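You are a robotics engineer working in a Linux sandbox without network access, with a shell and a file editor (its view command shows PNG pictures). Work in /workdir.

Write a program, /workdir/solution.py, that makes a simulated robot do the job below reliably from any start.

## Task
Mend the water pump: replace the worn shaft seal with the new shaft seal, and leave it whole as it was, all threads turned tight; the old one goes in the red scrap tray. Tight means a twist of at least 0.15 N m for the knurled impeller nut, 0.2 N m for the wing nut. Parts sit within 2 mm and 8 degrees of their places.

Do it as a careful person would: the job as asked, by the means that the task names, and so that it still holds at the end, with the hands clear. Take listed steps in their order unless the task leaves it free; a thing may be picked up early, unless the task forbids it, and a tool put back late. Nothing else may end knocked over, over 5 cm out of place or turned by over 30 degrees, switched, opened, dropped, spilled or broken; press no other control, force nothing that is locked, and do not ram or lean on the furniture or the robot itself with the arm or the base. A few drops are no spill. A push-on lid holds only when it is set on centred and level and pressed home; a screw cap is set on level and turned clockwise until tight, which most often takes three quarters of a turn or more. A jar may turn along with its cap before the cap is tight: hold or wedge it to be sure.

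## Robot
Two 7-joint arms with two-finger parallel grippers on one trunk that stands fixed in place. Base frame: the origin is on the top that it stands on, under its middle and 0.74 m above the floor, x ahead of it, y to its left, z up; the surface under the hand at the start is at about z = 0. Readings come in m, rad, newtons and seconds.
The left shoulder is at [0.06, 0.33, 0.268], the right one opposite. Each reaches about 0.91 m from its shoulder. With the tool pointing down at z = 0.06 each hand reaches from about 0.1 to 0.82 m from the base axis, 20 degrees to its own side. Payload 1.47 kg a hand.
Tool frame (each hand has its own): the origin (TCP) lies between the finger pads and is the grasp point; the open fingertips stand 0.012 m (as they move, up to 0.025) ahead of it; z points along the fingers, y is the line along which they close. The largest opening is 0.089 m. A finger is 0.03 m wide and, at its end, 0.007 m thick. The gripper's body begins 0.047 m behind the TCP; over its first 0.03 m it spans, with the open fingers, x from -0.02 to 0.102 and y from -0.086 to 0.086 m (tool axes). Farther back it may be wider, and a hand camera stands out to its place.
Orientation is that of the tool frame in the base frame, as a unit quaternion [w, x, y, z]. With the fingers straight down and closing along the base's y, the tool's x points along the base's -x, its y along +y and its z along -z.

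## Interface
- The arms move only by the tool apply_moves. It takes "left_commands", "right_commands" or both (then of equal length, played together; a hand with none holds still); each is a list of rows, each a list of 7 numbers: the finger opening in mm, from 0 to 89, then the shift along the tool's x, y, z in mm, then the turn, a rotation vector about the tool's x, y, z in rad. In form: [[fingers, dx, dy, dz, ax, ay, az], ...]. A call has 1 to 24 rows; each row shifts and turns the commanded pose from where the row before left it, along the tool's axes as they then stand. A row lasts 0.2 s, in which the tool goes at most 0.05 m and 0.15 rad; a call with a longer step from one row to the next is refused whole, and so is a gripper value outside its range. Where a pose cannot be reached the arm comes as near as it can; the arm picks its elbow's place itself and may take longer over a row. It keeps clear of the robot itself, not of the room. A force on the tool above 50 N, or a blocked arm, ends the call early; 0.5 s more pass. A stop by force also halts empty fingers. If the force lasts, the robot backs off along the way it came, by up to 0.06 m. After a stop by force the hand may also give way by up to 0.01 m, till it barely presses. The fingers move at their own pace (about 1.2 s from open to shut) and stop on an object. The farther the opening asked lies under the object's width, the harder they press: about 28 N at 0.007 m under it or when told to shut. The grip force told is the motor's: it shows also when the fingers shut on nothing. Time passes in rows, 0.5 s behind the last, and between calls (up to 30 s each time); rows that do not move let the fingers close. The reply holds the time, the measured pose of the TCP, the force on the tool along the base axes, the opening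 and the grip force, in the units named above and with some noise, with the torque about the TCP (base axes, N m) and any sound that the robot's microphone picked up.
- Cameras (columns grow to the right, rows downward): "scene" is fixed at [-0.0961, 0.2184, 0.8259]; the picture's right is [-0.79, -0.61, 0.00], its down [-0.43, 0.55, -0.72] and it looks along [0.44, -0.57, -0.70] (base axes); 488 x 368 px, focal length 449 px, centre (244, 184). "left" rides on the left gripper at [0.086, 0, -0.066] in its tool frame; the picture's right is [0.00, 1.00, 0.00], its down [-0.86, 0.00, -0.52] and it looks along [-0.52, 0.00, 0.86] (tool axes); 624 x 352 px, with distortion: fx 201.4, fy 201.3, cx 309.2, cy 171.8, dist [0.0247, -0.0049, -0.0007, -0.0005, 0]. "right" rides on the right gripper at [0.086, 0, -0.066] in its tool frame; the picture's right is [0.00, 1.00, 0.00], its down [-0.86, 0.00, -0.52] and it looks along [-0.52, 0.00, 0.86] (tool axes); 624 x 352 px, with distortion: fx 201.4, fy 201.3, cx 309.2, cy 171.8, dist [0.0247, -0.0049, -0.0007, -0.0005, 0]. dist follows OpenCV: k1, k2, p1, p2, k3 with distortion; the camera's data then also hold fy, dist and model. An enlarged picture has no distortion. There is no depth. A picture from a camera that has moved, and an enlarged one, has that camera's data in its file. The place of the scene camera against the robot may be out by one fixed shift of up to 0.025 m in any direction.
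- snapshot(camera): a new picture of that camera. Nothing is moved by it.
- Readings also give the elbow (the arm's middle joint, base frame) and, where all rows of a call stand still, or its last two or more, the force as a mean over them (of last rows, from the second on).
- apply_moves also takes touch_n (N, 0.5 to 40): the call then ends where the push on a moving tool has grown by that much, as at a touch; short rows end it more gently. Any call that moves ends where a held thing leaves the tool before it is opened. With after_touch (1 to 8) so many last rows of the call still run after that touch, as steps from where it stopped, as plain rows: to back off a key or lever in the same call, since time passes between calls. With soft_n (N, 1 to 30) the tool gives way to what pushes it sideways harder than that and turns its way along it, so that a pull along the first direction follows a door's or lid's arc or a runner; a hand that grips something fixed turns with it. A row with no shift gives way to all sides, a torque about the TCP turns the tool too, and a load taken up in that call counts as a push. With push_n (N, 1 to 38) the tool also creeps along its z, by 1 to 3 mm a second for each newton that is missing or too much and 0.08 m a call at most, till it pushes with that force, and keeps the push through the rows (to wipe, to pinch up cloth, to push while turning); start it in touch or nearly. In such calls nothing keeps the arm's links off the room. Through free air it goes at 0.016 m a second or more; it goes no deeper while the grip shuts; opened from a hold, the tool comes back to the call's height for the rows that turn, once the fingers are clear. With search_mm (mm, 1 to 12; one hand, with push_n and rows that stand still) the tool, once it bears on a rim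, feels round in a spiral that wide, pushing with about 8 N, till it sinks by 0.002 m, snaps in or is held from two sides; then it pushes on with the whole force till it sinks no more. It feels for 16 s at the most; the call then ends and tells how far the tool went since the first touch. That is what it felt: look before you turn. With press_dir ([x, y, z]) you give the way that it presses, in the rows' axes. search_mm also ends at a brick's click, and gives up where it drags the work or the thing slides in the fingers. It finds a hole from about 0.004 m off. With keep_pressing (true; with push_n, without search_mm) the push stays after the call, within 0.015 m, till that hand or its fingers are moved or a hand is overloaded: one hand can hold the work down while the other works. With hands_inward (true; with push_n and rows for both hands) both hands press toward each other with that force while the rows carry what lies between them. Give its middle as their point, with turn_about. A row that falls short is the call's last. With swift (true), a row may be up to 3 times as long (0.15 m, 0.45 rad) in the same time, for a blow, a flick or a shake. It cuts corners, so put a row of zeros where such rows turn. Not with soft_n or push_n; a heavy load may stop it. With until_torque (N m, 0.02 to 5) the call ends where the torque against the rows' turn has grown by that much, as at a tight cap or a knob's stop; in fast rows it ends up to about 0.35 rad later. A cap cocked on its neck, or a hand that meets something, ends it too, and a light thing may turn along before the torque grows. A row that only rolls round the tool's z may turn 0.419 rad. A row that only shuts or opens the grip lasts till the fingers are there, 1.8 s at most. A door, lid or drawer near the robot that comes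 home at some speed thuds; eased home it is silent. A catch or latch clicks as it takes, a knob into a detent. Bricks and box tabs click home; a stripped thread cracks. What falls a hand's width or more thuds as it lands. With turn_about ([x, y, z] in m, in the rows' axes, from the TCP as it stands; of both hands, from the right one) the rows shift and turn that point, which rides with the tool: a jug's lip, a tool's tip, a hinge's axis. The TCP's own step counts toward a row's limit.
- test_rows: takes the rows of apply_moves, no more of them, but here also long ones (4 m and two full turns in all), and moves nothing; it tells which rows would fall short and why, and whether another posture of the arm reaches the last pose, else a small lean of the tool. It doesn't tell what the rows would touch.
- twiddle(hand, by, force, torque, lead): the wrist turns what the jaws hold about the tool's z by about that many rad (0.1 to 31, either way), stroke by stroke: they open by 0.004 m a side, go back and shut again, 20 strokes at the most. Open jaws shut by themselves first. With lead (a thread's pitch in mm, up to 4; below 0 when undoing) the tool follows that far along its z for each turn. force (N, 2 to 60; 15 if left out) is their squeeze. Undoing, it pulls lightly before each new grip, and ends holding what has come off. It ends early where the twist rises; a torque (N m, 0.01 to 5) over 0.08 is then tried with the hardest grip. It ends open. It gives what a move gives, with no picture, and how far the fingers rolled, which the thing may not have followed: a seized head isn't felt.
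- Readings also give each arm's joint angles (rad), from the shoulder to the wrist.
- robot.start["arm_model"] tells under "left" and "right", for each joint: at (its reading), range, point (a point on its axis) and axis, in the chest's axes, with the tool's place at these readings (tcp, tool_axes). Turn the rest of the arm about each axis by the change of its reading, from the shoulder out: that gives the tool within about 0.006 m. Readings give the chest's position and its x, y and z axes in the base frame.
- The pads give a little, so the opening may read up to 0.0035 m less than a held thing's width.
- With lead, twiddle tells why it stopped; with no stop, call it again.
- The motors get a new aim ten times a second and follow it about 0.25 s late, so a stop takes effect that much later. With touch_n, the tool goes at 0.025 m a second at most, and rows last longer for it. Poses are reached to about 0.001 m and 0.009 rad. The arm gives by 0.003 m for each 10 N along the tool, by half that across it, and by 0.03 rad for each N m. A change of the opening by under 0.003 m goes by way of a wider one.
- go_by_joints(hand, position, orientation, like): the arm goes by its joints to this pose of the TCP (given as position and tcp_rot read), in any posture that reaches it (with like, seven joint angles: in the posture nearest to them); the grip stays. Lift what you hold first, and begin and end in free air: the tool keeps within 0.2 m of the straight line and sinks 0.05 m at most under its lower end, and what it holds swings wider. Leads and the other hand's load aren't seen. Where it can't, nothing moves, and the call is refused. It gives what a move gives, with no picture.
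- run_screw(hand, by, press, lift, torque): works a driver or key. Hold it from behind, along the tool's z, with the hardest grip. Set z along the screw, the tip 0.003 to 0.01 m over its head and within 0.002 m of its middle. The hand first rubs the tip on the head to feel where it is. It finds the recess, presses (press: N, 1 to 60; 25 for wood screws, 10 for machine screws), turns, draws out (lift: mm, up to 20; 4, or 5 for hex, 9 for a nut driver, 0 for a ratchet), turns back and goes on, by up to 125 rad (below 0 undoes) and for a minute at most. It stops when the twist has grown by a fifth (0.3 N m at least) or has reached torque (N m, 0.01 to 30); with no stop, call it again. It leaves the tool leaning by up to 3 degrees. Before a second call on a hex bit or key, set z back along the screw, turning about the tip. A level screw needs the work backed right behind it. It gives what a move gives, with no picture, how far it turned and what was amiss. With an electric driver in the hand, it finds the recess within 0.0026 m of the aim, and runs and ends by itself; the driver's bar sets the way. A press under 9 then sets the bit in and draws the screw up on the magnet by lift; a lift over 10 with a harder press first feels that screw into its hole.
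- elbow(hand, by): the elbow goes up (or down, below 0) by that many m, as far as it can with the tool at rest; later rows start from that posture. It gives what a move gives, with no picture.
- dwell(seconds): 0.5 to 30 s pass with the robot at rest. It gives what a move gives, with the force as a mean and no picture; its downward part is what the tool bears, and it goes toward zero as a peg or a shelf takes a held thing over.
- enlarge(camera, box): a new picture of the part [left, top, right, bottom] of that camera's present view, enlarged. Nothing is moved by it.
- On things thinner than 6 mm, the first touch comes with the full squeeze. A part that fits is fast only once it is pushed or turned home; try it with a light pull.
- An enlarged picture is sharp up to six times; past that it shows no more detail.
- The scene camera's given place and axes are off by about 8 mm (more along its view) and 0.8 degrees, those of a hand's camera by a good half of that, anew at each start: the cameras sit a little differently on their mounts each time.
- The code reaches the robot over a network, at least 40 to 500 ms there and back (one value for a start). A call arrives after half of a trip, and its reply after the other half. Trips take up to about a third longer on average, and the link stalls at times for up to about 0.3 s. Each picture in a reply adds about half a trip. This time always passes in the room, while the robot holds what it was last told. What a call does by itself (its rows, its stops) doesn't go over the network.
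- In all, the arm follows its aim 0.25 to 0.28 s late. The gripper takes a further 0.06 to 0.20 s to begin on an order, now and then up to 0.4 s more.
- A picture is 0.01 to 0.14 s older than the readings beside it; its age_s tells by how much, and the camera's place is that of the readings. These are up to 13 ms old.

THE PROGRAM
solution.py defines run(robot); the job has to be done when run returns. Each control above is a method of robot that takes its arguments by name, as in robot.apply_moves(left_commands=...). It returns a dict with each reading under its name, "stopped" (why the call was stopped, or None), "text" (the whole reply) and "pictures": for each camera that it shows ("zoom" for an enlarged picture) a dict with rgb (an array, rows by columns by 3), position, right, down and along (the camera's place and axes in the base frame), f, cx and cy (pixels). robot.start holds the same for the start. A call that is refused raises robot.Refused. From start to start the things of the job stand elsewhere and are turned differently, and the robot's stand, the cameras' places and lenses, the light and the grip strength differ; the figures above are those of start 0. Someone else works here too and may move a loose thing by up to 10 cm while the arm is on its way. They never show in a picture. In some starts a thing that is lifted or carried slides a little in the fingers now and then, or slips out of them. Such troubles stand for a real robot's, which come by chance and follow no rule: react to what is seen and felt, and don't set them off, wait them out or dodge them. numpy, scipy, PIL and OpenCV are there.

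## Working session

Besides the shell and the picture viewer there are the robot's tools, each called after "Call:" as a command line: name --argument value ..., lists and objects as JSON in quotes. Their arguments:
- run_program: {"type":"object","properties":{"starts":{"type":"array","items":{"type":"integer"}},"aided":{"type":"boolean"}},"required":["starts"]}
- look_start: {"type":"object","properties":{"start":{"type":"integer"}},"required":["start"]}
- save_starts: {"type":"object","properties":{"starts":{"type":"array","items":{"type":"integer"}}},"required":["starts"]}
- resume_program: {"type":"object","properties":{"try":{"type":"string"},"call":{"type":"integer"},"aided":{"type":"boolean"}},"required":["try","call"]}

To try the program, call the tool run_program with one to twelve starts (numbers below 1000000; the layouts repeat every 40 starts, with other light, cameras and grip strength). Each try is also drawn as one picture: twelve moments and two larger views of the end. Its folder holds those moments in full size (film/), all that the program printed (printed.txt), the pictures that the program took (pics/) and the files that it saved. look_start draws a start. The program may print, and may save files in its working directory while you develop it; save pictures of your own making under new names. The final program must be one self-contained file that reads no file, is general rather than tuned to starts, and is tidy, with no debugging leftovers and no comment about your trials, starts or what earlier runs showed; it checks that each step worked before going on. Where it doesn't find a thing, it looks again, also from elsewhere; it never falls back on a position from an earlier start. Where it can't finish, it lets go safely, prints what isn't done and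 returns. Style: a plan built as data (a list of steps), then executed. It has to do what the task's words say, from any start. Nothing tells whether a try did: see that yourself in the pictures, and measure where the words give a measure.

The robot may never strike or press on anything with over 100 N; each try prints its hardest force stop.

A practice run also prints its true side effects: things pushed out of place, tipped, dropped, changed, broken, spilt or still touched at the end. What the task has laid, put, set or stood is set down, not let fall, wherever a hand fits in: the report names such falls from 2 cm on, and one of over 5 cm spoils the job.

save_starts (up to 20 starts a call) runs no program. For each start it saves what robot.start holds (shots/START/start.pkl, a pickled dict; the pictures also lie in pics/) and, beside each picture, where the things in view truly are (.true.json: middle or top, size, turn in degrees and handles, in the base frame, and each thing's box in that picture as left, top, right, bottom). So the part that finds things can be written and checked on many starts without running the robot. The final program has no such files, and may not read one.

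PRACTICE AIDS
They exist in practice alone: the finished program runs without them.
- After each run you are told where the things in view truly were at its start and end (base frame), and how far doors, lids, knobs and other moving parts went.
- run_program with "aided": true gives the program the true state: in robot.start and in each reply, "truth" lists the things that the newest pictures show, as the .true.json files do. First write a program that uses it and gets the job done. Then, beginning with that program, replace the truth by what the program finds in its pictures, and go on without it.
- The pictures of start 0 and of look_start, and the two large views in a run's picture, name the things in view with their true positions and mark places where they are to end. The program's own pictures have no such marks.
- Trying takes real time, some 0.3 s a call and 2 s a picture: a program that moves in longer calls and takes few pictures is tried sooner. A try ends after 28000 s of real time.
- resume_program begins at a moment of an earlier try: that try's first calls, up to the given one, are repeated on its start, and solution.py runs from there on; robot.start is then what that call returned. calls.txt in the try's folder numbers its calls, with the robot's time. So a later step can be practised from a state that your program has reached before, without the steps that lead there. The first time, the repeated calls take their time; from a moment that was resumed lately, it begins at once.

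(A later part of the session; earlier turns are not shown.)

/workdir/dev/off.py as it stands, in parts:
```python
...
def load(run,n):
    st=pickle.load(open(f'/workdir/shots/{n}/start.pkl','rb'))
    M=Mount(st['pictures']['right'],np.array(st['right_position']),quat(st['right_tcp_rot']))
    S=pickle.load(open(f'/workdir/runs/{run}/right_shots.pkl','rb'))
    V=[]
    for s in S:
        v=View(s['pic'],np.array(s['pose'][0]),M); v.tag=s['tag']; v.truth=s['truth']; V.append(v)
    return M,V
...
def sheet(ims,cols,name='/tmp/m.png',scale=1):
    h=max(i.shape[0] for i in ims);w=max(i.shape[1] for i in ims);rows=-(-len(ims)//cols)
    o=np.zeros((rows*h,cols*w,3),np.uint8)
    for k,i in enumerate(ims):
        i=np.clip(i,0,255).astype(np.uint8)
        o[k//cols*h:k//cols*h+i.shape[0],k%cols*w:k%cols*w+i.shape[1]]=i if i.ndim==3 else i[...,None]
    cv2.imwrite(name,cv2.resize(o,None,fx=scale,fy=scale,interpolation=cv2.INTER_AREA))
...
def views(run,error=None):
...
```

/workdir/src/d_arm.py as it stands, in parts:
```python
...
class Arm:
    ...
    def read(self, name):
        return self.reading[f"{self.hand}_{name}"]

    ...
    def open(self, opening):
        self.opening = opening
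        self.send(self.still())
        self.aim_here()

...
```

```bash
cd /workdir && cat dev/trace.py dev/drops2.py dev/t21.py dev/off.py; ls runs | tail -30
```

```text
# ======== dev tracer (never in the final file)
import time as _time, pickle as _pickle, traceback as _tb, functools as _ft
_LOG=open('log.txt','w',buffering=1); _D=[0]; _T=[0.0]; _TRUTH=[None]; _N=[0]; _JOB=[None]; _VIEWS=[]
def _say(*a): print('%6.1f'%_T[0],' '*_D[0],*a,file=_LOG)
def _f(x):
    if isinstance(x,Part): return x.name
    if isinstance(x,Stance): return 'S(%s y%.0f t%.0f)'%(_f(x.place),np.degrees(x.yaw),np.degrees(x.tilt))
    if isinstance(x,np.ndarray): return str(np.round(x*1000,1).tolist()) if x.size<=6 else 'arr'
    if isinstance(x,(float,np.floating)): return '%.3f'%x
    if isinstance(x,(tuple,list)): return '('+','.join(_f(y) for y in x[:7])+')'
    if isinstance(x,(str,int,bool,np.bool_)) or x is None: return str(x)
    return type(x).__name__
_NAMES={'first wing nut':'wing nut','second wing nut':'wing nut','cover':'pump cover','knurled nut':'knurled','impeller':'brass impeller','worn seal':'worn','new seal':'new shaft'}
def _true(part,near):
    c=[t for t in _TRUTH[0] or [] if _NAMES[part.name] in t['name'] and 'foot_top_z' in t]
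    if not c: return ''
    t=min(c,key=lambda t:apart(t['centre'],near))
    return 'TRUE %s foot %.0f yaw %s tilt %s'%(_f(np.array(t['centre'])),t['foot_top_z'][0]*1000,t['yaw'],t.get('tilt'))
def _wrap(cls,name,quiet=False):
    fn=getattr(cls,name)
    @_ft.wraps(fn)
    def w(self,*a,**k):
        if not quiet: _say('>',name,*map(_f,a))
        _D[0]+=1
        try: r=fn(self,*a,**k)
        except Trouble as e:
            if not getattr(e,'said',0): _say('!! TROUBLE',e); e.said=1
            raise
        finally: _D[0]-=1
        if name=='spot': _say('< spot',a[0].name,'near',_f(a[1]),r,_f(a[0].place),'yaw %.1f'%np.degrees(a[0].yaw),_true(a[0],a[1]),_TINT[0],'pic',len(_VIEWS)-1); _TINT[0]=''
        elif name=='search': _say('< search',a[0].state,_f(a[0].place),'axis',_f(a[0].axis),'rise',_f(a[0].rise))
        elif name=='measure_pump': _say('< measure',r,_f(self.bench.pump),'%.2f'%np.degrees(self.bench.pump_yaw),_f(self.arm.mount.error))
        elif name=='survey': _say('< tray',_f(self.bench.tray),'%.0f'%np.degrees(self.bench.tray_yaw)); cv2.imwrite('map.png',np.stack([self.bench.bare*80.,np.sqrt(np.minimum(self.bench.heights(self.bench.grid.points(),0.),.3)/.3)*255,0*self.bench.others],-1)[::-1,::-1])
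        elif name=='close_on': _say('< hold',_f(self.hold.foot),'gap %.1f'%self.arm.gap)
        elif name=='turn': _say('< turn',_f(a[1]),r,'turns %.2f'%(a[0].rise*1000))
        elif r is not None: _say('<',name,_f(r))
        return r
    setattr(cls,name,w)
for _n,_v in list(vars(Job).items()):
    if callable(_v) and not _n.startswith('_') and _n not in ('tool_points','route','check_hold','wide_views','near_views','grip_options','shut','seated','upright_grips','righting_grips','surroundings','can_travel','square_twist'):
        _wrap(Job,_n,_n in('spot','turn','best_stance','regrip','overlook'))
_cf=colour_fits
def colour_fits(view,part,foot):
    radius,z=max(part.rims); _TINT[0]='tint %.2f match %s'%(np.median(blueness(view.sample(view.project(ring(.8*radius,z)[:,0]+foot)))),np.round([outline_match(view,placed(ring(*r),foot)) for r in part.rims],2))
    return _cf(view,part,foot)
_TINT=['']
_sl=see_lying
def see_lying(views,part,*a):
    r=_sl(views,part,*a)
    _say('   poses',[('%.2f'%m,_f(c),int(np.degrees(np.arccos(t.as_matrix()[2,2])))) for m,c,t in sorted(r,key=lambda p:-p[0])[:3]],_true(part,part.place),'pic',len(_VIEWS)-1)
    return r
_vinit=View.__init__
def _vi(self,picture,tcp,mount):
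    _vinit(self,picture,tcp,mount)
    if picture is _LASTPIC[0]:
        _pickle.dump(dict(pic=picture,tcp=tcp,error=mount.error,place=mount.place,axes=mount.axes.as_quat(),truth=_TRUTH[0],t=_T[0]),open('v%03d.pkl'%len(_VIEWS),'wb')); _VIEWS.append(1)
View.__init__=_vi; _LASTPIC=[None]
class _Proxy:
    def __init__(s,r): s._r=r; s.start=r.start; s.Refused=r.Refused
    def __getattr__(s,name):
        fn=getattr(s._r,name)
        def call(**k):
            t0=_time.time()
            try: r=fn(**k)
            except Exception as e: _say('REFUSED',name,e); raise
            if name!='test_rows': _N[0]+=1
            if r.get('pictures'):
                _TRUTH[0]=r.get('truth'); _LASTPIC[0]=list(r['pictures'].values())[-1]
            if 'right_position' in r and name!='test_rows':
                _T[0]=r['t']; rows=k.get('right_commands',[])
                w,x,y,z=r['right_tcp_rot']; m=Rotation.from_quat([x,y,z,w]).as_matrix()
                ex=' | '.join(l for l in r['text'].split('\n') if not l.startswith(('t:','left','right_','chest','right joints')))
                ex=ex.replace('the commanded pose is now the measured one','').replace('(right hand)','').split('; the commanded pose now')[0]
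                _say('  #%d'%_N[0],name[:5],len(rows),' '.join('%s=%s'%(a[:5],b) for a,b in k.items() if a in('touch_n','push_n','until_torque','search_mm')),'p',_f(np.array(r['right_position'])),'y%.0f l%.1f'%(np.degrees(np.arctan2(m[0,1],-m[1,1])),np.degrees(np.arccos(min(1,-m[2,2])))),'F',r['right_force'],'T',r['right_torque'][2],'w%.1f g%.0f'%(r['right_finger_gap']*1000,r['right_grasp_force']),'J3 %.1f J7 %.1f'%(r['right_joint angles'][2],r['right_joint angles'][6]),ex[:200])
            elif name=='test_rows' and 'fall short' in r['text']: _say('  test',r['text'][:200].replace('\n',' '))
            return r
        return call
_run=run
def run(robot):
    try: (globals().get('dev_run') or _run)(_Proxy(robot))
    except Exception: _say(_tb.format_exc()); raise
    _say('END')

def dev_run(robot):
    rng=np.random.default_rng(int(abs(robot.start['right_position'][0]*1e4+robot.start['right_position'][2]*1e6)))
    done=set(); sd=Job.set_down
    def set_down(self,stance,state):
        p=self.hold.part; arm=self.arm
        if p.name not in done and p.radius<.02 and state=='table' and self.hold.square:
            done.add(p.name)
            for tilt in ((-1.0,-.9,.55) if p.flat else (-1.1,)):
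                opts=[(Stance(at(stance.place,.035+rng.uniform(0,.01)),arm.facing(stance.place,t),tilt),rng.random()*3) for t in TWISTS]
                s=self.best_stance(opts,self.hold.points(p.opening))
                if s: break
            if s:
                self.travel(s); _say('INJECT',p.name,_f(s)); self.chosen=[]
                arm.send([[p.width+12,0,0,0,0,0,0]]*2); arm.opening=p.width+12
                arm.go(arm.stance.higher(.05)); arm.opening=0; arm.send(arm.still()); self.check_hold()
        return sd(self,stance,state)
    Job.set_down=set_down
    ins=Job.insert
    def insert(self,p):
        if p.name=='new seal' and p.name not in done and self.hold.square: return self.park(p)
        return ins(self,p)
    FIT['hand']=insert
    lay=Job.lay_in_tray
    SCRAP['hand']=lambda self,p: self.park(p) if p.name not in done else lay(self,p)
    _run(robot)
exec(open('/workdir/dev/off.py').read())
import re,os
P=make_parts()['knurled nut']
def bore(v,foot):
    top=foot+[0,0,.012]
    x=fit_outline([v],lambda x:ring(x[2],0.0,count=72)+at(x,top[2]),[*foot[:2],.0105],[.001,.001,.0005],(.0005,.0003))
    g=lambda r: np.log(v.sample(v.project(ring(r*x[2]/.0105,0.0)[:,0]+at(x,top[2])),v.rgb).mean(-1)+8)
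    face=g(.0042); deep=np.abs(g(.0029)-face).mean()
    return [np.abs(g(r)-face).mean()/deep for r in (.0034,.00345,.0035,.00355,.0036)]
out=[]
for run in sorted(glob.glob('/workdir/runs/02[13]_start*')):
    V=None
    for l in open(run+'/log.txt'):
        m=re.search(r'< spot (knurled nut) near .*? True \[(.*?)\].*tilt (\d+).*pic (\d+)',l)
        if m and int(m[3]) in (0,180):
            if V is None: M,V=views(os.path.basename(run))
            p=np.array(eval(m[2]))/1e3; v=V[int(m[4])]
            out.append((p[2]>.05,v.tcp[2]>.2,int(m[3]),*bore(v,p)))
out=np.array(out)
for k in sorted({tuple(o[:3]) for o in out}):
    o=out[(out[:,:3]==k).all(1)]; print(*map(int,k),len(o),'min',o[:,3:].min(0),'med',np.median(o[:,3:],0),'max',o[:,3:].max(0))
import pickle,glob,sys,time
sys.path.insert(0,'/workdir')
for f in sorted(glob.glob('/workdir/src/[a-e]_*.py')): exec(compile(open(f).read(),f,'exec'))
np.set_printoptions(precision=2,suppress=True,linewidth=170)
def quat(q): return Rotation.from_quat([*q[1:],q[0]])
def load(run,n):
    st=pickle.load(open(f'/workdir/shots/{n}/start.pkl','rb'))
    M=Mount(st['pictures']['right'],np.array(st['right_position']),quat(st['right_tcp_rot']))
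    S=pickle.load(open(f'/workdir/runs/{run}/right_shots.pkl','rb'))
    V=[]
    for s in S:
        v=View(s['pic'],np.array(s['pose'][0]),M); v.tag=s['tag']; v.truth=s['truth']; V.append(v)
    return M,V
def true(v,name): return [t for t in v.truth if t['name']==name]
def draw(v,outline,scale=1,col=(0,0,255)):
    im=cv2.resize(v.rgb[...,::-1].astype(np.uint8),None,fx=scale,fy=scale,interpolation=cv2.INTER_CUBIC)
    for u in v.project(outline[:,0]):
        if abs(u).max()<5000: cv2.circle(im,tuple(np.round(((u+.5)*scale-.5)*8).astype(int)),5,col,-1,cv2.LINE_AA,3)
    return im
def sheet(ims,cols,name='/tmp/m.png',scale=1):
    h=max(i.shape[0] for i in ims);w=max(i.shape[1] for i in ims);rows=-(-len(ims)//cols)
    o=np.zeros((rows*h,cols*w,3),np.uint8)
    for k,i in enumerate(ims):
        i=np.clip(i,0,255).astype(np.uint8)
        o[k//cols*h:k//cols*h+i.shape[0],k%cols*w:k%cols*w+i.shape[1]]=i if i.ndim==3 else i[...,None]
    cv2.imwrite(name,cv2.resize(o,None,fx=scale,fy=scale,interpolation=cv2.INTER_AREA))
SET=[0,4,6,13,15,17,22,27,31,34,36,38]
def views(run,error=None):
    V=[];M=None
    for f in sorted(glob.glob(f'/workdir/runs/{run}/v[0-9]*.pkl')):
        d=pickle.load(open(f,'rb'))
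        if M is None:
            M=Mount.__new__(Mount); M.place=d['place']; M.axes=Rotation.from_quat(d['axes'])
        M.error=d['error']; v=View(d['pic'],d['tcp'],M); v.truth=d['truth'] or []; v.pic=d['pic']; v.t=d['t']; V.append(v)
    return M,V
020_start15
020_start3
021_start0
021_start13
021_start15
021_start17
021_start22
021_start27
021_start31
021_start34
021_start36
021_start38
021_start4
021_start6
022_start10
022_start11
022_start12
022_start14
022_start16
022_start18
022_start19
022_start2
022_start20
022_start5
023_start13
023_start21
023_start23
023_start24
023_start25
023_start36
```

```bash
cd /workdir && for n in 13 21 23 24 25 36; do echo == $n; grep -nE "TROUBLE|INJECT|END|REFUSED" runs/023_start$n/log.txt | cut -c1-170; done
```

```text
== 13
103: 180.5  INJECT first wing nut S([324.1, -276.1, 40.6] y-89 t32)
192: 329.8  INJECT second wing nut S([304.1, 43.9, 37.1] y-72 t-57)
224: 362.5    !! TROUBLE stopped in row 8 (right hand): the held thing left the tool; the commanded pose is now the measured one
999:1994.5  END
== 21
102: 164.3   !! TROUBLE stopped in row 8 (right hand): the arm was blocked (arm near the robot's body); the commanded pose is now the measured one
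196: 314.2  INJECT second wing nut S([220.0, 24.0, 39.6] y-35 t-57)
299: 461.3  INJECT knurled nut S([344.0, -0.0, 44.7] y-37 t-63)
456: 646.5   !! TROUBLE stopped in row 11 (right hand): the held thing left the tool; the commanded pose is now the measured one
597: 798.8    !! TROUBLE the knurled nut has not caught its thread
643: 841.5    !! TROUBLE the knurled nut has not caught its thread
694: 897.1    !! TROUBLE the knurled nut has not caught its thread
819:1123.0   !! TROUBLE the knurled nut does not get tight
909:1320.0   !! TROUBLE the knurled nut does not get tight
999:1517.8   !! TROUBLE the knurled nut does not get tight
1004:1521.6  END
== 23
103: 158.8  INJECT first wing nut S([320.0, 27.9, 41.3] y-18 t-57)
194: 299.4  INJECT second wing nut S([160.0, -0.1, 44.8] y-56 t-57)
296: 435.9  INJECT knurled nut S([372.0, -204.1, 44.1] y79 t-63)
444: 565.3   INJECT new seal S([300.0, 11.9, 43.9] y-31 t-63)
448: 569.5   !! TROUBLE the new seal has left the fingers
564: 684.4    !! TROUBLE the knurled nut has not caught its thread
612: 733.4    !! TROUBLE the knurled nut has not caught its thread
741: 964.2   !! TROUBLE the knurled nut does not get tight
831:1157.0   !! TROUBLE the knurled nut does not get tight
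921:1350.3   !! TROUBLE the knurled nut does not get tight
1011:1543.0   !! TROUBLE the knurled nut does not get tight
1016:1546.3  END
== 24
101: 184.5  INJECT first wing nut S([136.0, 87.8, 42.1] y209 t-57)
185: 322.8  INJECT second wing nut S([176.0, 115.8, 41.7] y147 t-57)
285: 474.4  INJECT knurled nut S([168.0, 75.8, 42.9] y204 t-63)
351: 550.3   INJECT worn seal S([215.8, 115.7, 44.9] y-15 t-63)
355: 555.4   !! TROUBLE the worn seal has left the fingers
447: 670.7   INJECT new seal S([216.2, 111.4, 38.4] y-15 t-63)
451: 675.7   !! TROUBLE the new seal has left the fingers
888:1367.0  END
== 25
103: 158.1  INJECT first wing nut S([312.1, 36.1, 44.9] y-59 t-57)
191: 281.8  INJECT second wing nut S([360.1, -231.9, 36.6] y118 t-57)
292: 419.2  INJECT knurled nut S([160.1, -7.9, 36.3] y-56 t-63)
401: 540.5   INJECT worn seal S([275.9, 24.1, 41.7] y-70 t-63)
405: 544.4   !! TROUBLE the worn seal has left the fingers
494: 653.1   !! TROUBLE the fingers did not get the new seal
577: 727.3   !! TROUBLE a pose is out of reach
589: 735.1   !! TROUBLE a pose is out of reach
601: 742.9   !! TROUBLE a pose is out of reach
675: 813.3    !! TROUBLE the knurled nut has not caught its thread
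722: 854.4    !! TROUBLE the knurled nut has not caught its thread
771: 904.0    !! TROUBLE the knurled nut has not caught its thread
898:1124.0   !! TROUBLE the knurled nut does not get tight
988:1316.7   !! TROUBLE the knurled nut does not get tight
1078:1509.5   !! TROUBLE the knurled nut does not get tight
1083:1513.0  END
== 36
105: 176.1   !! TROUBLE a pose is out of reach
110: 179.9   !! TROUBLE a pose is out of reach
115: 183.8   !! TROUBLE a pose is out of reach
120: 187.6   !! TROUBLE a pose is out of reach
125: 191.4   !! TROUBLE a pose is out of reach
130: 195.3   !! TROUBLE a pose is out of reach
135: 200.6   !! TROUBLE a pose is out of reach
140: 204.9   !! TROUBLE a pose is out of reach
145: 209.1   !! TROUBLE a pose is out of reach
150: 213.4   !! TROUBLE a pose is out of reach
155: 217.7   !! TROUBLE a pose is out of reach
160: 222.1   !! TROUBLE a pose is out of reach
161: 222.1  END
```

```bash
cd /workdir && sed -n 92,112p runs/023_start21/log.txt | cut -c1-220; echo; sed -n 480,498p runs/023_start25/log.txt | cut -c1-200; echo; sed -n 556,615p runs/023_start25/log.txt | cut -c1-200
```

```text
 151.3      #68 apply 3 push_=4 p [253.0, -58.2, 157.6] y145 l0.0 F [0.0, -0.1, -0.1] T -0.03 w3.1 g26 J3 0.1 J7 -1.6 
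 151.3   < comes_off True
 151.3  > lift first wing nut 0.009
 152.7     #69 apply 3 touch=14 p [253.0, -58.2, 166.5] y145 l0.0 F [0.3, 1.0, 0.2] T -0.02 w3.1 g26 J3 0.1 J7 -1.6 
 152.7  < best_stance S([160.0, 24.0, 35.5] y74 t0)
 152.7  < best_stance S([160.0, 24.0, 37.1] y-55 t-57)
 152.7  > travel S([160.0, 24.0, 37.1] y-55 t-57)
 156.1     #70 apply 9  p [254.1, -60.0, 564.9] y145 l0.0 F [1.2, -0.1, -1.6] T 0.01 w3.1 g26 J3 0.1 J7 -1.6 
 161.6     #71 apply 24  p [187.5, 5.8, 566.3] y-5 l43.0 F [-0.6, 0.1, -1.3] T 0.03 w3.1 g25 J3 0.8 J7 0.9 
 164.3     #72 apply 8  p [165.8, 20.3, 567.4] y-44 l54.0 F [-0.3, -0.2, 0.4] T 0.0 w3.1 g25 J3 1.5 J7 1.4 stops so far: 1 | stopped in row 8 : the arm was blocked (arm near the robot's body); 
 164.3   !! TROUBLE stopped in row 8 (right hand): the arm was blocked (arm near the robot's body); the commanded pose is now the measured one
 164.3  > recover
 165.2     #73 apply 1  p [166.4, 19.6, 567.9] y-44 l53.8 F [-0.6, -0.4, -0.5] T -0.01 w3.1 g25 J3 1.5 J7 1.4 stops so far: 1
 167.6     #74 apply 8 touch=9 p [166.4, 19.3, 598.1] y-44 l53.8 F [-0.1, -0.4, -0.6] T 0.01 w3.1 g25 J3 1.6 J7 1.3 stops so far: 1
 167.6   > park first wing nut
 167.6    < best_stance S([160.0, 24.0, 35.5] y74 t0)
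 167.6    > set_down S([160.0, 24.0, 35.5] y74 t0) table
 167.6     > travel S([160.0, 24.0, 55.5] y74 t0)
 173.2        #75 apply 22  p [161.2, 23.0, 598.8] y74 l0.1 F [-0.7, -0.8, 0.6] T 0.0 w3.1 g25 J3 0.8 J7 0.1 stops so far: 1
 177.6        #76 apply 17  p [160.0, 23.4, 55.9] y74 l0.2 F [0.6, -0.1, -0.2] T 0.03 w3.1 g26 J3 0.9 J7 0.0 stops so far: 1
 178.5       #77 apply 1  p [160.1, 24.6, 54.9] y74 l0.2 F [0.2, -0.6, -0.3] T 0.04 w3.1 g26 J3 0.9 J7 0.0 stops so far: 1

 639.0    > let_go tray [301.4, -333.5, 4.0]
 640.3       #295 apply 1  p [301.1, -333.8, 31.8] y-85 l0.1 F [-0.1, 1.0, 0.7] T -0.01 w34.8 g0 J3 1.7 J7 2.4 
 641.7       #296 apply 4  p [301.1, -333.6, 77.2] y-85 l0.1 F [0.7, -0.1, -0.1] T -0.02 w34.8 g0 J3 1.9 J7 2.3 
 641.7    < spot worn seal near [301.4, -333.5, 4.0] True [301.5, -333.0, 4.0] yaw -148.0 TRUE [301.0, -333.0, 10.0] foot 4 yaw 28.0 tilt 180 tint -0.63 match [0.86 0.98] pic 41
 641.7  < best_stance S([342.4, -161.2, 35.4] y-69 t0)
 641.7  > travel S([342.4, -161.2, 80.4] y-69 t0)
 644.8     #298 apply 1  p [300.6, -334.5, 116.1] y-85 l0.2 F [-0.1, 0.3, 0.0] T 0.03 w34.8 g0 J3 2.0 J7 2.3 
 646.5     #299 apply 5  p [342.1, -161.4, 116.2] y-69 l0.1 F [0.1, -0.2, 0.3] T 0.01 w34.8 g0 J3 1.9 J7 2.5 
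 647.8     #300 apply 3  p [341.8, -161.6, 80.6] y-69 l0.2 F [0.0, 0.4, 0.1] T 0.01 w34.8 g0 J3 1.7 J7 2.6 
 647.8  > close_on new seal S([342.4, -161.2, 35.4] y-69 t0)
 648.8     #301 apply 2  p [341.2, -161.2, 55.9] y-69 l0.1 F [-0.2, 0.5, 0.2] T 0.04 w34.8 g0 J3 1.6 J7 2.6 
 649.6     #302 apply 1  p [342.5, -161.7, 54.7] y-69 l0.1 F [0.7, 0.8, -0.2] T 0.01 w34.8 g0 J3 1.6 J7 2.6 
 651.3     #303 apply 5 touch=6 p [343.2, -161.5, 36.5] y-69 l0.1 F [-0.4, -0.1, 2.7] T 0.0 w34.8 g0 J3 1.6 J7 2.6 
 653.1     #304 apply 2  p [342.0, -160.5, 36.3] y-69 l0.3 F [-1.6, -1.5, 8.1] T -0.01 w0.0 g22 J3 1.6 J7 2.6 
 653.1   !! TROUBLE the fingers did not get the new seal
 653.1  > recover
 653.9     #305 apply 1  p [342.0, -160.5, 36.3] y-69 l0.3 F [-1.1, -1.5, 7.9] T 0.01 w0.0 g22 J3 1.6 J7 2.6 
 655.8     #306 apply 1  p [342.2, -160.7, 37.0] y-69 l0.3 F [0.6, -1.2, 2.1] T 0.01 w29.9 g0 J3 1.6 J7 2.6 
 657.2     #307 apply 4  p [342.6, -160.1, 79.5] y-69 l0.1 F [-0.1, -0.4, 0.3] T 0.01 w29.9 g0 J3 1.7 J7 2.6 

 709.2     #344 apply 1  p [252.9, -119.1, 144.2] y102 l0.4 F [-0.3, -0.6, 0.1] T 0.01 w24.5 g28 J3 2.0 J7 0.0 
 711.1     #345 apply 12 touch=3 p [253.3, -119.6, 128.0] y102 l0.4 F [0.0, -1.1, -0.3] T 0.0 w24.5 g28 J3 2.0 J7 0.0 stopped in row 6 : the force on the tool changed by as much as was asked
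 714.0     #346 apply 10 touch=8 p [252.9, -119.9, 102.8] y102 l0.4 F [0.0, 0.4, 1.1] T -0.01 w24.5 g28 J3 1.9 J7 0.0 stopped in row 10 : the force on the tool changed by as much as was asked
 715.8    #347 apply 6 push_=14 p [253.2, -119.8, 102.3] y102 l0.3 F [-2.2, -0.7, 14.4] T -0.04 w24.5 g28 J3 1.9 J7 0.0 
 715.8  > let_go loose [252.9, -119.8, 76.0]
 717.5     #348 apply 1  p [253.3, -119.7, 102.3] y102 l0.3 F [-0.1, 0.7, 0.7] T 0.01 w34.7 g0 J3 1.9 J7 0.0 
 718.9     #349 apply 4  p [253.2, -120.4, 141.6] y102 l0.6 F [0.3, -0.2, -0.2] T -0.01 w34.7 g0 J3 2.0 J7 -0.0 
 718.9  > see_on_pump new seal -0.959 0.002
 718.9   > travel S([252.9, -119.8, 160.0] y102 t0)
 719.7      #350 apply 1  p [253.0, -119.6, 154.6] y102 l0.6 F [-0.1, 0.3, 0.8] T -0.03 w34.7 g0 J3 2.1 J7 -0.0 
 720.8      #351 apply 2  p [253.0, -119.6, 154.4] y102 l0.7 F [0.0, -0.6, 0.6] T -0.01 w34.7 g0 J3 2.1 J7 -0.0 
 720.8   < spot new seal near [252.9, -119.8, 76.0] True [253.0, -119.6, 76.0] yaw 0.0 TRUE [253.0, -120.0, 82.0] foot 76 yaw 101.0 tilt 0 tint 0.83 match [0.77 0.57] pic 48
 720.8  < see_on_pump True
 720.8  < best_stance S([83.8, -103.1, 33.2] y70 t0)
 720.8  > travel S([83.8, -103.1, 78.2] y70 t0)
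 723.2     #353 apply 5  p [83.8, -104.5, 155.3] y70 l0.4 F [-0.1, 0.6, -0.1] T 0.03 w32.8 g0 J3 2.3 J7 1.0 
 725.3     #354 apply 4  p [82.6, -104.3, 72.5] y70 l0.6 F [0.5, 0.0, 0.4] T 0.0 w32.8 g0 J3 1.8 J7 1.2 
 725.3  < spot impeller near [83.8, -103.1, 0.0] True [83.8, -103.2, 0.0] yaw 83.7 TRUE [84.0, -103.0, 8.0] foot 0 yaw -6.0 tilt 0 tint -1.18 match [0.56 0.98] pic 49
 725.3  > close_on impeller S([83.8, -103.2, 33.2] y70 t0)
 726.4     #356 apply 2  p [82.5, -104.3, 72.6] y70 l0.5 F [0.1, -0.8, -1.1] T -0.01 w32.8 g0 J3 1.8 J7 1.2 right hand out of reach, approached as far as the arm can: row 1 (row 1: the arm would meet 
 727.3     #357 apply 1  p [84.1, -103.9, 78.1] y70 l0.3 F [0.2, -0.4, 1.3] T -0.02 w32.8 g0 J3 1.8 J7 1.2 
 727.3   !! TROUBLE a pose is out of reach
 727.3  > recover
 728.1     #358 apply 1  p [83.9, -104.0, 78.1] y70 l0.3 F [-0.5, -0.5, -0.6] T -0.03 w32.8 g0 J3 1.8 J7 1.2 
 729.3     #359 apply 1  p [83.9, -104.0, 78.0] y70 l0.3 F [-0.2, 0.4, 0.8] T 0.01 w42.7 g0 J3 1.8 J7 1.2 
 730.8     #360 apply 4  p [84.1, -103.0, 123.7] y70 l0.3 F [-1.3, -1.1, -0.1] T 0.0 w42.7 g0 J3 2.1 J7 1.2 
 730.8  < best_stance S([83.8, -103.2, 33.2] y41 t0)
 730.8  > travel S([83.8, -103.2, 78.2] y41 t0)
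 732.8     #361 apply 5  p [84.7, -102.8, 78.3] y41 l0.4 F [0.3, -0.1, 0.3] T 0.02 w32.9 g0 J3 1.9 J7 1.7 
 732.8  < spot impeller near [83.8, -103.2, 0.0] True [83.8, -102.9, 0.0] yaw 83.7 TRUE [84.0, -103.0, 8.0] foot 0 yaw -6.0 tilt 0 tint -1.07 match [0.62 0.98] pic 50
 732.8  > close_on impeller S([83.8, -102.9, 33.2] y41 t0)
 734.0     #363 apply 2  p [84.5, -102.8, 77.4] y41 l0.4 F [0.0, 0.3, 0.5] T 0.01 w32.9 g0 J3 1.9 J7 1.7 right hand out of reach, approached as far as the arm can: row 1 (row 1: the arm would meet the
 735.1     #364 apply 1  p [84.2, -102.5, 78.4] y41 l0.0 F [0.0, -1.2, 0.1] T 0.01 w32.9 g0 J3 1.8 J7 1.7 
 735.1   !! TROUBLE a pose is out of reach
 735.1  > recover
 735.9     #365 apply 1  p [83.7, -102.6, 78.3] y41 l0.0 F [0.5, 0.4, 0.7] T -0.01 w32.9 g0 J3 1.8 J7 1.7 
 737.2     #366 apply 1  p [83.7, -102.6, 78.3] y41 l0.0 F [-0.8, 0.0, 0.4] T -0.02 w42.9 g0 J3 1.8 J7 1.7 
 738.6     #367 apply 4  p [83.4, -102.7, 122.7] y41 l0.1 F [0.4, 0.5, -0.4] T 0.0 w42.9 g0 J3 2.0 J7 1.7 
 738.6  < best_stance S([83.8, -102.9, 33.2] y12 t0)
 738.6  > travel S([83.8, -102.9, 78.2] y12 t0)
 740.9     #368 apply 5  p [84.6, -103.0, 77.5] y13 l0.2 F [-0.1, 0.4, 0.2] T 0.0 w32.7 g0 J3 1.8 J7 2.2 
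 740.9  < spot impeller near [83.8, -102.9, 0.0] True [83.9, -103.3, 0.0] yaw 83.7 TRUE [84.0, -103.0, 8.0] foot 0 yaw -6.0 tilt 0 tint -1.12 match [0.63 0.98] pic 51
 740.9  > close_on impeller S([83.9, -103.3, 33.2] y12 t0)
 742.1     #370 apply 2  p [84.6, -103.0, 77.6] y13 l0.1 F [0.4, 0.4, -0.8] T 0.02 w32.7 g0 J3 1.8 J7 2.2 right hand out of reach, approached as far as the arm can: row 1 (row 1: the arm would meet th
 742.9     #371 apply 1  p [83.0, -103.1, 79.3] y12 l0.1 F [0.3, -0.3, 0.2] T 0.02 w32.7 g0 J3 1.8 J7 2.2 
 742.9   !! TROUBLE a pose is out of reach
 742.9  > recover
 743.8     #372 apply 1  p [83.0, -103.1, 79.2] y12 l0.1 F [-0.3, -0.1, -0.9] T -0.05 w32.7 g0 J3 1.8 J7 2.2 
 745.0     #373 apply 1  p [83.0, -103.1, 79.2] y12 l0.1 F [0.3, -0.4, -0.7] T 0.04 w42.6 g0 J3 1.8 J7 2.2 
 746.4     #374 apply 4  p [82.8, -104.4, 124.2] y12 l0.1 F [0.3, 0.6, 0.1] T -0.01 w42.6 g0 J3 2.1 J7 2.2 
 746.4     test right hand would fall short: row 13 (row 13: the arm would meet the robot's body; short by 0.042 m and 0.0 rad; another posture of the arm reaches the last pose)
 746.4     test right hand would fall short: row 13 (row 13: the arm would meet the robot's body; short by 0.042 m and 0.0 rad; another posture of the arm reaches the last pose)
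 746.4  < best_stance S([83.9, -103.3, 33.2] y-31 t0)
 746.4  > travel S([83.9, -103.3, 78.2] y-31 t0)
 749.7     #375 apply 6  p [83.6, -103.2, 391.0] y12 l0.1 F [0.0, 0.4, 0.8] T 0.0 w32.9 g0 J3 2.6 J7 2.3 
 752.3     #376 apply 6  p [83.8, -103.8, 389.8] y-30 l0.0 F [0.0, 0.0, 0.2] T 0.02 w32.9 g0 J3 2.6 J7 2.8 
 755.9     #377 apply 11  p [83.9, -104.2, 77.9] y-30 l0.1 F [-0.6, 0.2, -0.1] T 0.01 w32.9 g0 J3 2.5 J7 2.4 
 755.9  < spot impeller near [83.9, -103.3, 0.0] True [83.9, -103.2, 0.0] yaw 83.7 TRUE [84.0, -103.0, 8.0] foot 0 yaw -6.0 tilt 0 tint -1.35 match [0.43 0.95] pic 52
 755.9  > close_on impeller S([83.9, -103.2, 33.2] y-31 t0)
 757.5     #379 apply 2  p [84.1, -104.6, 53.9] y-30 l0.0 F [0.5, 0.2, 0.5] T 0.01 w32.9 g0 J3 2.5 J7 2.4 
```

```bash
cd /workdir && sed -n 212,275p runs/023_start13/log.txt | cut -c1-200; ls runs/023_start13 | head; ls runs/023_start13/film
```

```text
 351.3      #143 apply 2  p [251.6, -120.9, 162.3] y0 l0.1 F [0.5, -0.1, -0.1] T -0.02 w53.6 g0 J3 2.2 J7 1.5 
 352.5      #144 apply 1  p [253.0, -120.6, 162.4] y0 l0.1 F [-0.4, 0.0, 0.1] T -0.03 w53.6 g0 J3 2.2 J7 1.5 
 354.4      #145 apply 5 touch=6 p [253.2, -120.7, 142.7] y-0 l0.0 F [-0.1, -0.1, -0.2] T 0.01 w53.6 g0 J3 2.1 J7 1.5 
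 356.8      #146 apply 2  p [253.2, -120.4, 142.7] y0 l0.0 F [0.3, 1.5, 1.9] T 0.03 w39.6 g28 J3 2.1 J7 1.5 
 356.8   < hold [-0.2, -0.0, 46.7] gap 39.6
 356.8  < grip_on_pump True
 356.8  > lift cover 0.035
 359.4     #147 apply 9 touch=14 p [252.1, -119.8, 177.6] y0 l0.0 F [-0.7, 0.0, -3.7] T -0.03 w39.6 g28 J3 2.2 J7 1.5 
 359.4  < best_stance S([172.2, 92.1, 46.7] y75 t0)
 359.4  > set_down S([172.2, 92.1, 46.7] y75 t0) table
 359.4   > travel S([172.2, 92.1, 66.7] y75 t0)
 362.5      #148 apply 10  p [216.7, 21.2, 177.8] y50 l0.3 F [-1.3, 1.2, -0.5] T 0.0 w0.0 g23 J3 1.9 J7 0.9 stopped in row 8 : the held thing left the tool; 
 362.5    !! TROUBLE stopped in row 8 (right hand): the held thing left the tool; the commanded pose is now the measured one
 362.5  > recover
 363.6     #149 apply 1  p [218.1, 20.1, 177.7] y50 l0.3 F [0.7, 0.5, -0.5] T -0.02 w0.0 g23 J3 1.9 J7 0.9 
 365.5     #150 apply 1  p [218.1, 20.0, 177.6] y50 l0.3 F [1.1, -0.7, 0.7] T 0.01 w54.5 g0 J3 1.9 J7 0.9 
 367.3     #151 apply 4  p [217.5, 19.3, 222.4] y50 l0.3 F [-0.5, -0.1, -0.5] T 0.02 w54.5 g0 J3 2.0 J7 0.9 
 367.3   > travel S([209.9, 1.9, 270.0] y66 t0)
 369.2      #152 apply 3  p [209.2, 1.2, 271.8] y66 l0.4 F [0.0, -0.5, -0.7] T 0.02 w54.5 g0 J3 2.2 J7 0.7 
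 369.2  > pick_out cover View [218.1, 20.1, 0.0] 0.130
 369.2  < pick_out False
 369.2  > pick_out_on_pump cover
 369.2   < spot cover near [253.0, -120.3, 96.0] False [218.1, 20.1, 0.0] yaw 50.1 TRUE [253.0, -59.0, 101.0] foot 30 yaw -92.0 tilt 56  pic 21
 369.2  < pick_out_on_pump False
 369.2   > travel S([199.3, 27.0, 270.0] y-17 t0)
 374.4      #155 apply 12  p [199.5, 26.9, 270.4] y-17 l0.5 F [-0.5, -0.2, -1.1] T 0.02 w54.5 g0 J3 2.2 J7 1.9 
 374.4  > pick_out cover View [218.1, 20.1, 0.0] 0.130
 374.4  < pick_out False
 374.4  > pick_out_on_pump cover
 374.4  < pick_out_on_pump False
 374.4   > travel S([235.7, 10.6, 270.0] y149 t0)
 380.9      #157 apply 22  p [236.5, 10.9, 269.6] y148 l0.3 F [-1.2, 0.4, 1.0] T -0.02 w54.5 g0 J3 2.1 J7 -0.7 
 380.9  > pick_out cover View [218.1, 20.1, 0.0] 0.130
 380.9  < pick_out False
 380.9  > pick_out_on_pump cover
 380.9  < pick_out_on_pump False
 380.9     poses [('0.23', '[261.8, -41.8, 30.4]', 111), ('0.22', '[227.5, -69.9, 15.9]', 110), ('0.22', '[226.5, -116.8, 125.8]', 117)] TRUE [253.0, -59.0, 101.0] foot 30 yaw -92.0 tilt 56 pic 23
 380.9   > travel S([403.8, 6.1, 270.0] y44 t0)
 415.6      #159 apply 14  p [404.5, 6.2, 270.2] y44 l0.4 F [-0.8, 0.8, -0.1] T 0.0 w54.5 g0 J3 1.8 J7 0.6 
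 415.6  > pick_out cover View [418.1, 20.1, 0.0] 0.130
 415.6  < pick_out False
 415.6  > pick_out_on_pump cover
 415.6  < pick_out_on_pump False
 415.6   > travel S([403.1, 33.4, 270.0] y-39 t0)
 420.0      #161 apply 12  p [403.8, 33.3, 269.1] y-39 l0.3 F [0.5, -0.6, -0.7] T 0.01 w54.5 g0 J3 1.6 J7 1.9 
 420.0  > pick_out cover View [418.1, 20.1, 0.0] 0.130
 420.0  < pick_out False
 420.0  > pick_out_on_pump cover
 420.0  < pick_out_on_pump False
 420.0   > travel S([431.0, 4.8, 270.0] y128 t0)
 426.5      #163 apply 22  p [431.4, 4.7, 269.9] y128 l0.1 F [-0.6, 0.3, -0.6] T -0.03 w54.5 g0 J3 1.9 J7 -0.8 
 426.5  > pick_out cover View [418.1, 20.1, 0.0] 0.130
 426.5  < pick_out False
 426.5  > pick_out_on_pump cover
 426.5  < pick_out_on_pump False
 426.5     poses [('0.23', '[306.1, -79.3, 27.1]', 118), ('0.16', '[446.0, -62.0, 96.1]', 100), ('0.15', '[307.5, -108.0, 80.9]', 97)] TRUE [253.0, -59.0, 101.0] foot 30 yaw -92.0 tilt 56 pic 26
 426.5   > travel S([309.3, 175.4, 270.0] y64 t0)
 457.9      #165 apply 9  p [307.4, 175.5, 270.1] y64 l0.7 F [-0.3, -0.6, 0.3] T 0.02 w54.5 g0 J3 1.5 J7 0.5 
 457.9  > pick_out cover View [318.1, 193.3, 0.0] 0.130
 457.9  < pick_out False
 457.9  > pick_out_on_pump cover
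 457.9  < pick_out_on_pump False
 457.9   > travel S([299.6, 200.9, 270.0] y-20 t0)
 462.6      #167 apply 12  p [300.9, 201.1, 268.9] y-21 l0.3 F [-0.1, 0.4, 0.0] T -0.01 w54.5 g0 J3 1.3 J7 1.9 
calls.txt
film
film.png
log.txt
pics
printed.txt
solution.py
v000.pkl
v001.pkl
v002.pkl
00_0s.png
01_43s.png
02_101s.png
03_151s.png
04_238s.png
05_332s.png
06_638s.png
07_935s.png
08_1183s.png
09_1420s.png
10_1752s.png
11_1995s.png
```

View /workdir/runs/023_start13/film/06_638s.png

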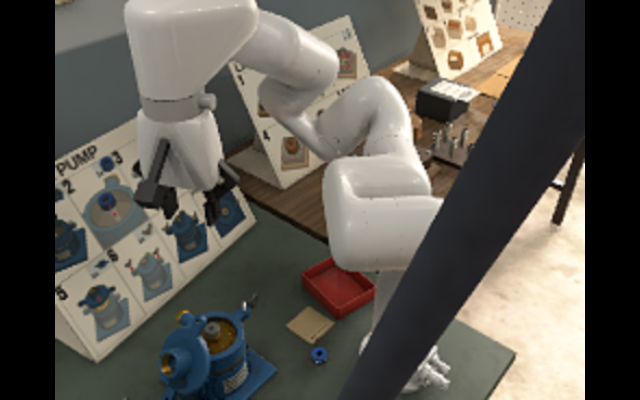

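```bash
cd /workdir && cat > /tmp/a.py <<'E'
exec(open('/workdir/dev/off.py').read())
M,V=views('023_start13')
sheet([V[k].rgb[...,::-1] for k in (20,22,23,24)],2)
E
python3 /tmp/a.py; awk '{print $3,$4,$5,$6,$7,$8,$9,$10,$11,$12}' runs/023_start13/log.txt | grep -c . ; for n in 13 21 23 24 25 36; do echo $n $(grep -oE "J3 -?[0-9.]+" runs/023_start$n/log.txt | awk 'NR%25==1{printf "%s ",$2}'); done
```

```text
999
13 0.2 -0.1 0.6 0.5 0.5 2.1 2.9 2.3 2.0 2.1 2.5 2.5
21 0.5 -0.1 0.6 0.6 -0.2 2.1 2.0 2.6 -0.0 0.1 -0.6 0.0 0.3 -0.0 0.8 -0.4 -0.5 -0.2 -0.2 0.3 0.7 -0.2 0.3
23 0.6 -0.1 0.6 0.4 -0.2 2.1 2.0 1.1 2.5 2.7 2.5 2.7 1.4 2.0 2.5 2.4 2.1 2.0 2.0 2.5 2.0 2.0 2.4 2.0
24 -0.7 0.2 0.7 -0.1 0.6 -0.0 0.7 0.3 0.8 0.3 1.9 0.1 0.2 -0.2 0.4 0.4 0.2 0.5 0.1 -0.1
25 0.3 -0.1 0.6 2.3 2.4 2.5 2.0 2.3 2.6 2.2 1.8 1.8 2.0 2.5 2.2 2.1 2.2 2.0 2.0 2.4 2.0 2.1 2.0 2.0 2.5
36 -0.6 0.1 0.7 2.6
```

View /tmp/m.png

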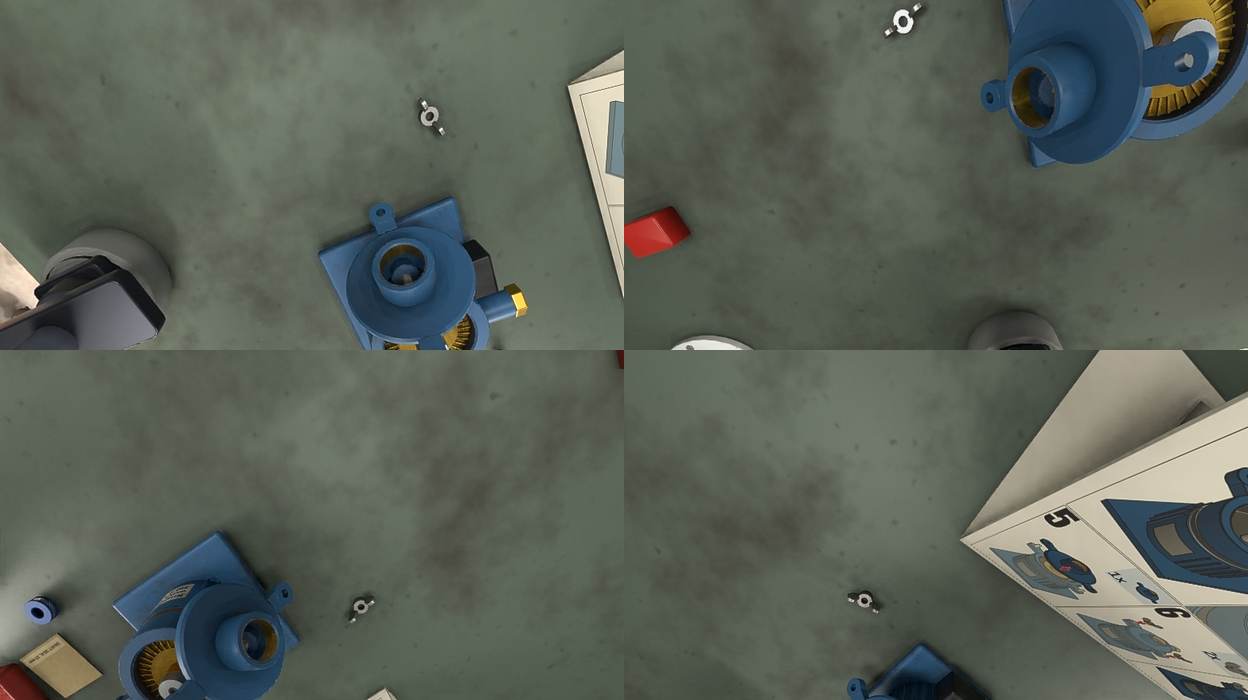

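```bash
cd /workdir && for n in 13 21 23 25 24; do echo == $n; awk '{ if (match($0,/J3 -?[0-9.]+/)) { v=substr($0,RSTART+3,RLENGTH-3)+0; if (v>1.4 && p<=1.4 && c<2) {print prev2; print prev; print $0; c++; print ""} p=v; prev2=prev; prev=$0 } }' runs/023_start$n/log.txt | cut -c1-130; done; for n in 0 4 6 13 15 17 22 27 31 34 36 38; do echo $n $(grep -oE "J3 -?[0-9.]+" runs/021_start$n/log.txt | awk 'NR%25==1{printf "%s ",$2}'); done
```

```text
== 13
 317.7     #128 apply 6  p [254.2, -183.2, 419.8] y128 l0.1 F [0.7, 0.1, -0.6] T 0.02 w3.1 g25 J3 -0.1 J7 -1.5 
 323.4     #129 apply 24  p [304.3, -18.6, 420.2] y-22 l43.1 F [0.1, 1.1, 0.7] T 0.02 w3.1 g25 J3 1.0 J7 1.0 
 326.4     #130 apply 8  p [303.7, 44.1, 420.3] y-72 l57.1 F [0.5, 0.4, -0.3] T 0.02 w3.1 g26 J3 1.6 J7 1.6 

 457.9      #165 apply 9  p [307.4, 175.5, 270.1] y64 l0.7 F [-0.3, -0.6, 0.3] T 0.02 w54.5 g0 J3 1.5 J7 0.5 
 462.6      #167 apply 12  p [300.9, 201.1, 268.9] y-21 l0.3 F [-0.1, 0.4, 0.0] T -0.01 w54.5 g0 J3 1.3 J7 1.9 
 469.0      #169 apply 22  p [336.2, 183.9, 268.5] y148 l0.2 F [0.0, -0.4, -0.1] T -0.05 w54.5 g0 J3 1.6 J7 -1.0 

== 21
 156.1     #70 apply 9  p [254.1, -60.0, 564.9] y145 l0.0 F [1.2, -0.1, -1.6] T 0.01 w3.1 g26 J3 0.1 J7 -1.6 
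 161.6     #71 apply 24  p [187.5, 5.8, 566.3] y-5 l43.0 F [-0.6, 0.1, -1.3] T 0.03 w3.1 g25 J3 0.8 J7 0.9 
 164.3     #72 apply 8  p [165.8, 20.3, 567.4] y-44 l54.0 F [-0.3, -0.2, 0.4] T 0.0 w3.1 g25 J3 1.5 J7 1.4 stops so far: 1 | stopp

 307.2     #130 apply 24  p [232.8, 2.9, 533.7] y-17 l51.2 F [-0.2, 0.9, -0.2] T 0.04 w3.6 g25 J3 0.9 J7 0.9 stops so far: 1
 308.9     #131 apply 3  p [220.9, 26.1, 533.9] y-35 l57.5 F [0.4, -0.2, -0.1] T -0.03 w3.6 g26 J3 1.2 J7 1.3 stops so far: 1
 314.2     #132 apply 16  p [220.9, 23.9, 40.9] y-35 l57.3 F [-0.2, -0.1, 0.1] T 0.0 w3.6 g25 J3 2.5 J7 2.5 stops so far: 1

== 23
 153.4     #71 apply 24  p [312.5, 18.1, 484.2] y0 l50.9 F [-0.3, 1.1, -0.2] T 0.05 w3.1 g22 J3 0.9 J7 0.7 
 154.7     #72 apply 3  p [319.6, 27.4, 484.0] y-17 l57.4 F [-0.5, 1.9, 0.1] T 0.0 w3.1 g22 J3 1.0 J7 1.0 
 158.8     #73 apply 14  p [320.3, 27.7, 41.7] y-18 l57.3 F [0.2, -0.6, 0.1] T -0.01 w3.1 g23 J3 2.1 J7 2.3 

 286.4     #130 apply 9  p [254.2, -182.1, 569.7] y128 l0.2 F [0.0, 0.8, -0.1] T 0.01 w2.9 g22 J3 -0.1 J7 -1.5 
 291.9     #131 apply 24  p [193.4, -33.8, 572.7] y-19 l45.6 F [0.6, 0.0, -0.7] T -0.03 w2.9 g22 J3 0.8 J7 0.9 
 294.4     #132 apply 6  p [162.9, -0.6, 573.7] y-56 l56.9 F [0.1, 0.3, -0.3] T -0.01 w2.9 g22 J3 1.5 J7 1.4 

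== 25
 145.9     #70 apply 6  p [252.9, -57.2, 437.3] y145 l0.1 F [0.0, -0.6, -0.3] T 0.0 w3.3 g25 J3 0.1 J7 -1.6 
 151.3     #71 apply 24  p [297.3, 10.4, 436.0] y-3 l41.6 F [0.0, 1.0, 0.0] T -0.02 w3.3 g25 J3 0.9 J7 0.8 
 154.2     #72 apply 9  p [313.0, 36.5, 436.6] y-59 l57.2 F [0.7, -0.5, 0.2] T -0.03 w3.3 g26 J3 1.6 J7 1.6 

 286.3     #133 apply 1  p [359.2, -232.3, 87.4] y118 l57.0 F [0.1, 0.2, 0.3] T 0.02 w0.0 g22 J3 1.4 J7 -1.5 
 287.9     #134 apply 1  p [359.2, -232.3, 87.4] y118 l57.0 F [-0.5, 0.2, 0.4] T 0.01 w42.8 g0 J3 1.4 J7 -1.5 
 289.4     #135 apply 4  p [360.2, -232.3, 133.0] y118 l57.0 F [-0.1, 0.2, 0.4] T 0.01 w42.8 g0 J3 1.6 J7 -1.4 

== 24
 654.5     #276 apply 11 touch=14 p [216.2, 110.7, 72.9] y114 l0.4 F [-0.1, 0.2, 0.7] T 0.01 w25.0 g28 J3 0.4 J7 -0.6 
 659.6      #277 apply 10  p [213.7, 110.0, 529.5] y114 l0.3 F [0.2, -0.1, -0.2] T -0.01 w25.0 g28 J3 0.5 J7 -0.7 
 665.4      #278 apply 24  p [213.7, 110.4, 529.3] y-15 l63.2 F [-0.4, 1.1, -0.2] T 0.01 w25.0 g28 J3 1.5 J7 1.4 

0 0.6 -0.1 0.6 -0.3 0.5 0.6 -0.2 0.5 0.0 0.4 0.4 0.7 0.3 0.5 0.6 0.2 -0.1 0.5
4 0.6 0.2 0.7 -0.2 0.6 0.4 0.7 0.3 0.0 -1.6 -0.8 -1.1 0.2 0.2 0.2 0.2 0.0 -0.1
6 0.5 -0.5 0.4 -0.5 0.3 0.0 0.5 -0.1 -0.6 0.5 -0.1 -0.5 -0.1 -0.4 0.4 -0.4 0.3 -0.2
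13 0.2 -0.0 0.6 -0.2 0.5 0.4 0.6 0.4 0.7 0.6 0.6
15 0.3 -0.1 0.6 -0.2 -0.2 0.4 0.7 0.2 -0.7 -0.4 -0.4 -0.5 -0.3 0.4
17 0.3 -0.2 0.6 0.5 0.5 0.2 0.5 0.7 0.4 0.4 -0.1 0.1 -0.4 0.5 -0.1 0.6 0.3 0.5 -0.2
22 0.3 -0.0 0.7 -0.2 0.5 0.2 0.7 0.3 -0.7 -0.9 -1.6 -0.8 0.2 -0.1 0.6 0.5 -0.1 -0.2
27 -0.7 0.1 0.7 -0.2 0.6 0.4 -0.2 0.1 -0.2 -0.1 0.1 0.2 -0.1 0.6 0.5 0.8 0.2 0.4 0.7 0.6
31 0.2 -0.3 0.5 -0.4 0.4 0.3 -0.4 0.1 -0.5 -0.3 0.1 -0.7 -0.4 0.2 -0.1 -0.1 0.3 -0.3 -0.3
34 0.6 0.1 0.7 -0.1 0.6 0.6 -0.1 0.3 -0.2 -0.6 -0.4 0.4 0.3 0.5 0.2 0.3 -0.1 0.6
36 -0.6 0.2 0.7 -0.1 0.6 0.4 -0.2 0.3 0.0 0.5
38 0.3 0.0 0.7 -0.2 0.5 0.3 0.7 0.2 -0.1 0.7 0.5 -0.1 0.4 0.1 0.1 0.3 -0.1 -0.2
```

```bash
cd /workdir && python3 - <<'E'
import pickle,numpy as np
st=pickle.load(open('shots/0/start.pkl','rb'))
m=st['arm_model']['right']
np.set_printoptions(precision=3,suppress=True)
for k,v in m.items(): print(k,np.array(v))
E
```

```text
at [-1.182 -0.469  0.618  1.85   0.267  1.679  2.554]
range [[-3.054  3.054]
 [-2.025  2.059]
 [-3.054  3.054]
 [-0.052  3.159]
 [-3.054  3.054]
 [-1.658  3.107]
 [-3.054  3.054]]
point [[ 0.06  -0.33   0.   ]
 [ 0.06  -0.33   0.   ]
 [ 0.01  -0.207  0.261]
 [ 0.052 -0.231  0.281]
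 [ 0.34  -0.399  0.392]
 [ 0.34  -0.399  0.392]
 [ 0.404 -0.441  0.295]]
axis [[ 0.     0.     1.   ]
 [ 0.926  0.379  0.   ]
 [-0.171  0.418  0.892]
 [ 0.559  0.787 -0.262]
 [ 0.827 -0.551  0.108]
 [ 0.554  0.832  0.   ]
 [ 0.     0.    -1.   ]]
slides [False False False False False False False]
tcp [ 0.404 -0.441  0.145]
tool_axes [[-1.  0. -0.]
 [ 0.  1.  0.]
 [ 0.  0. -1.]]
```

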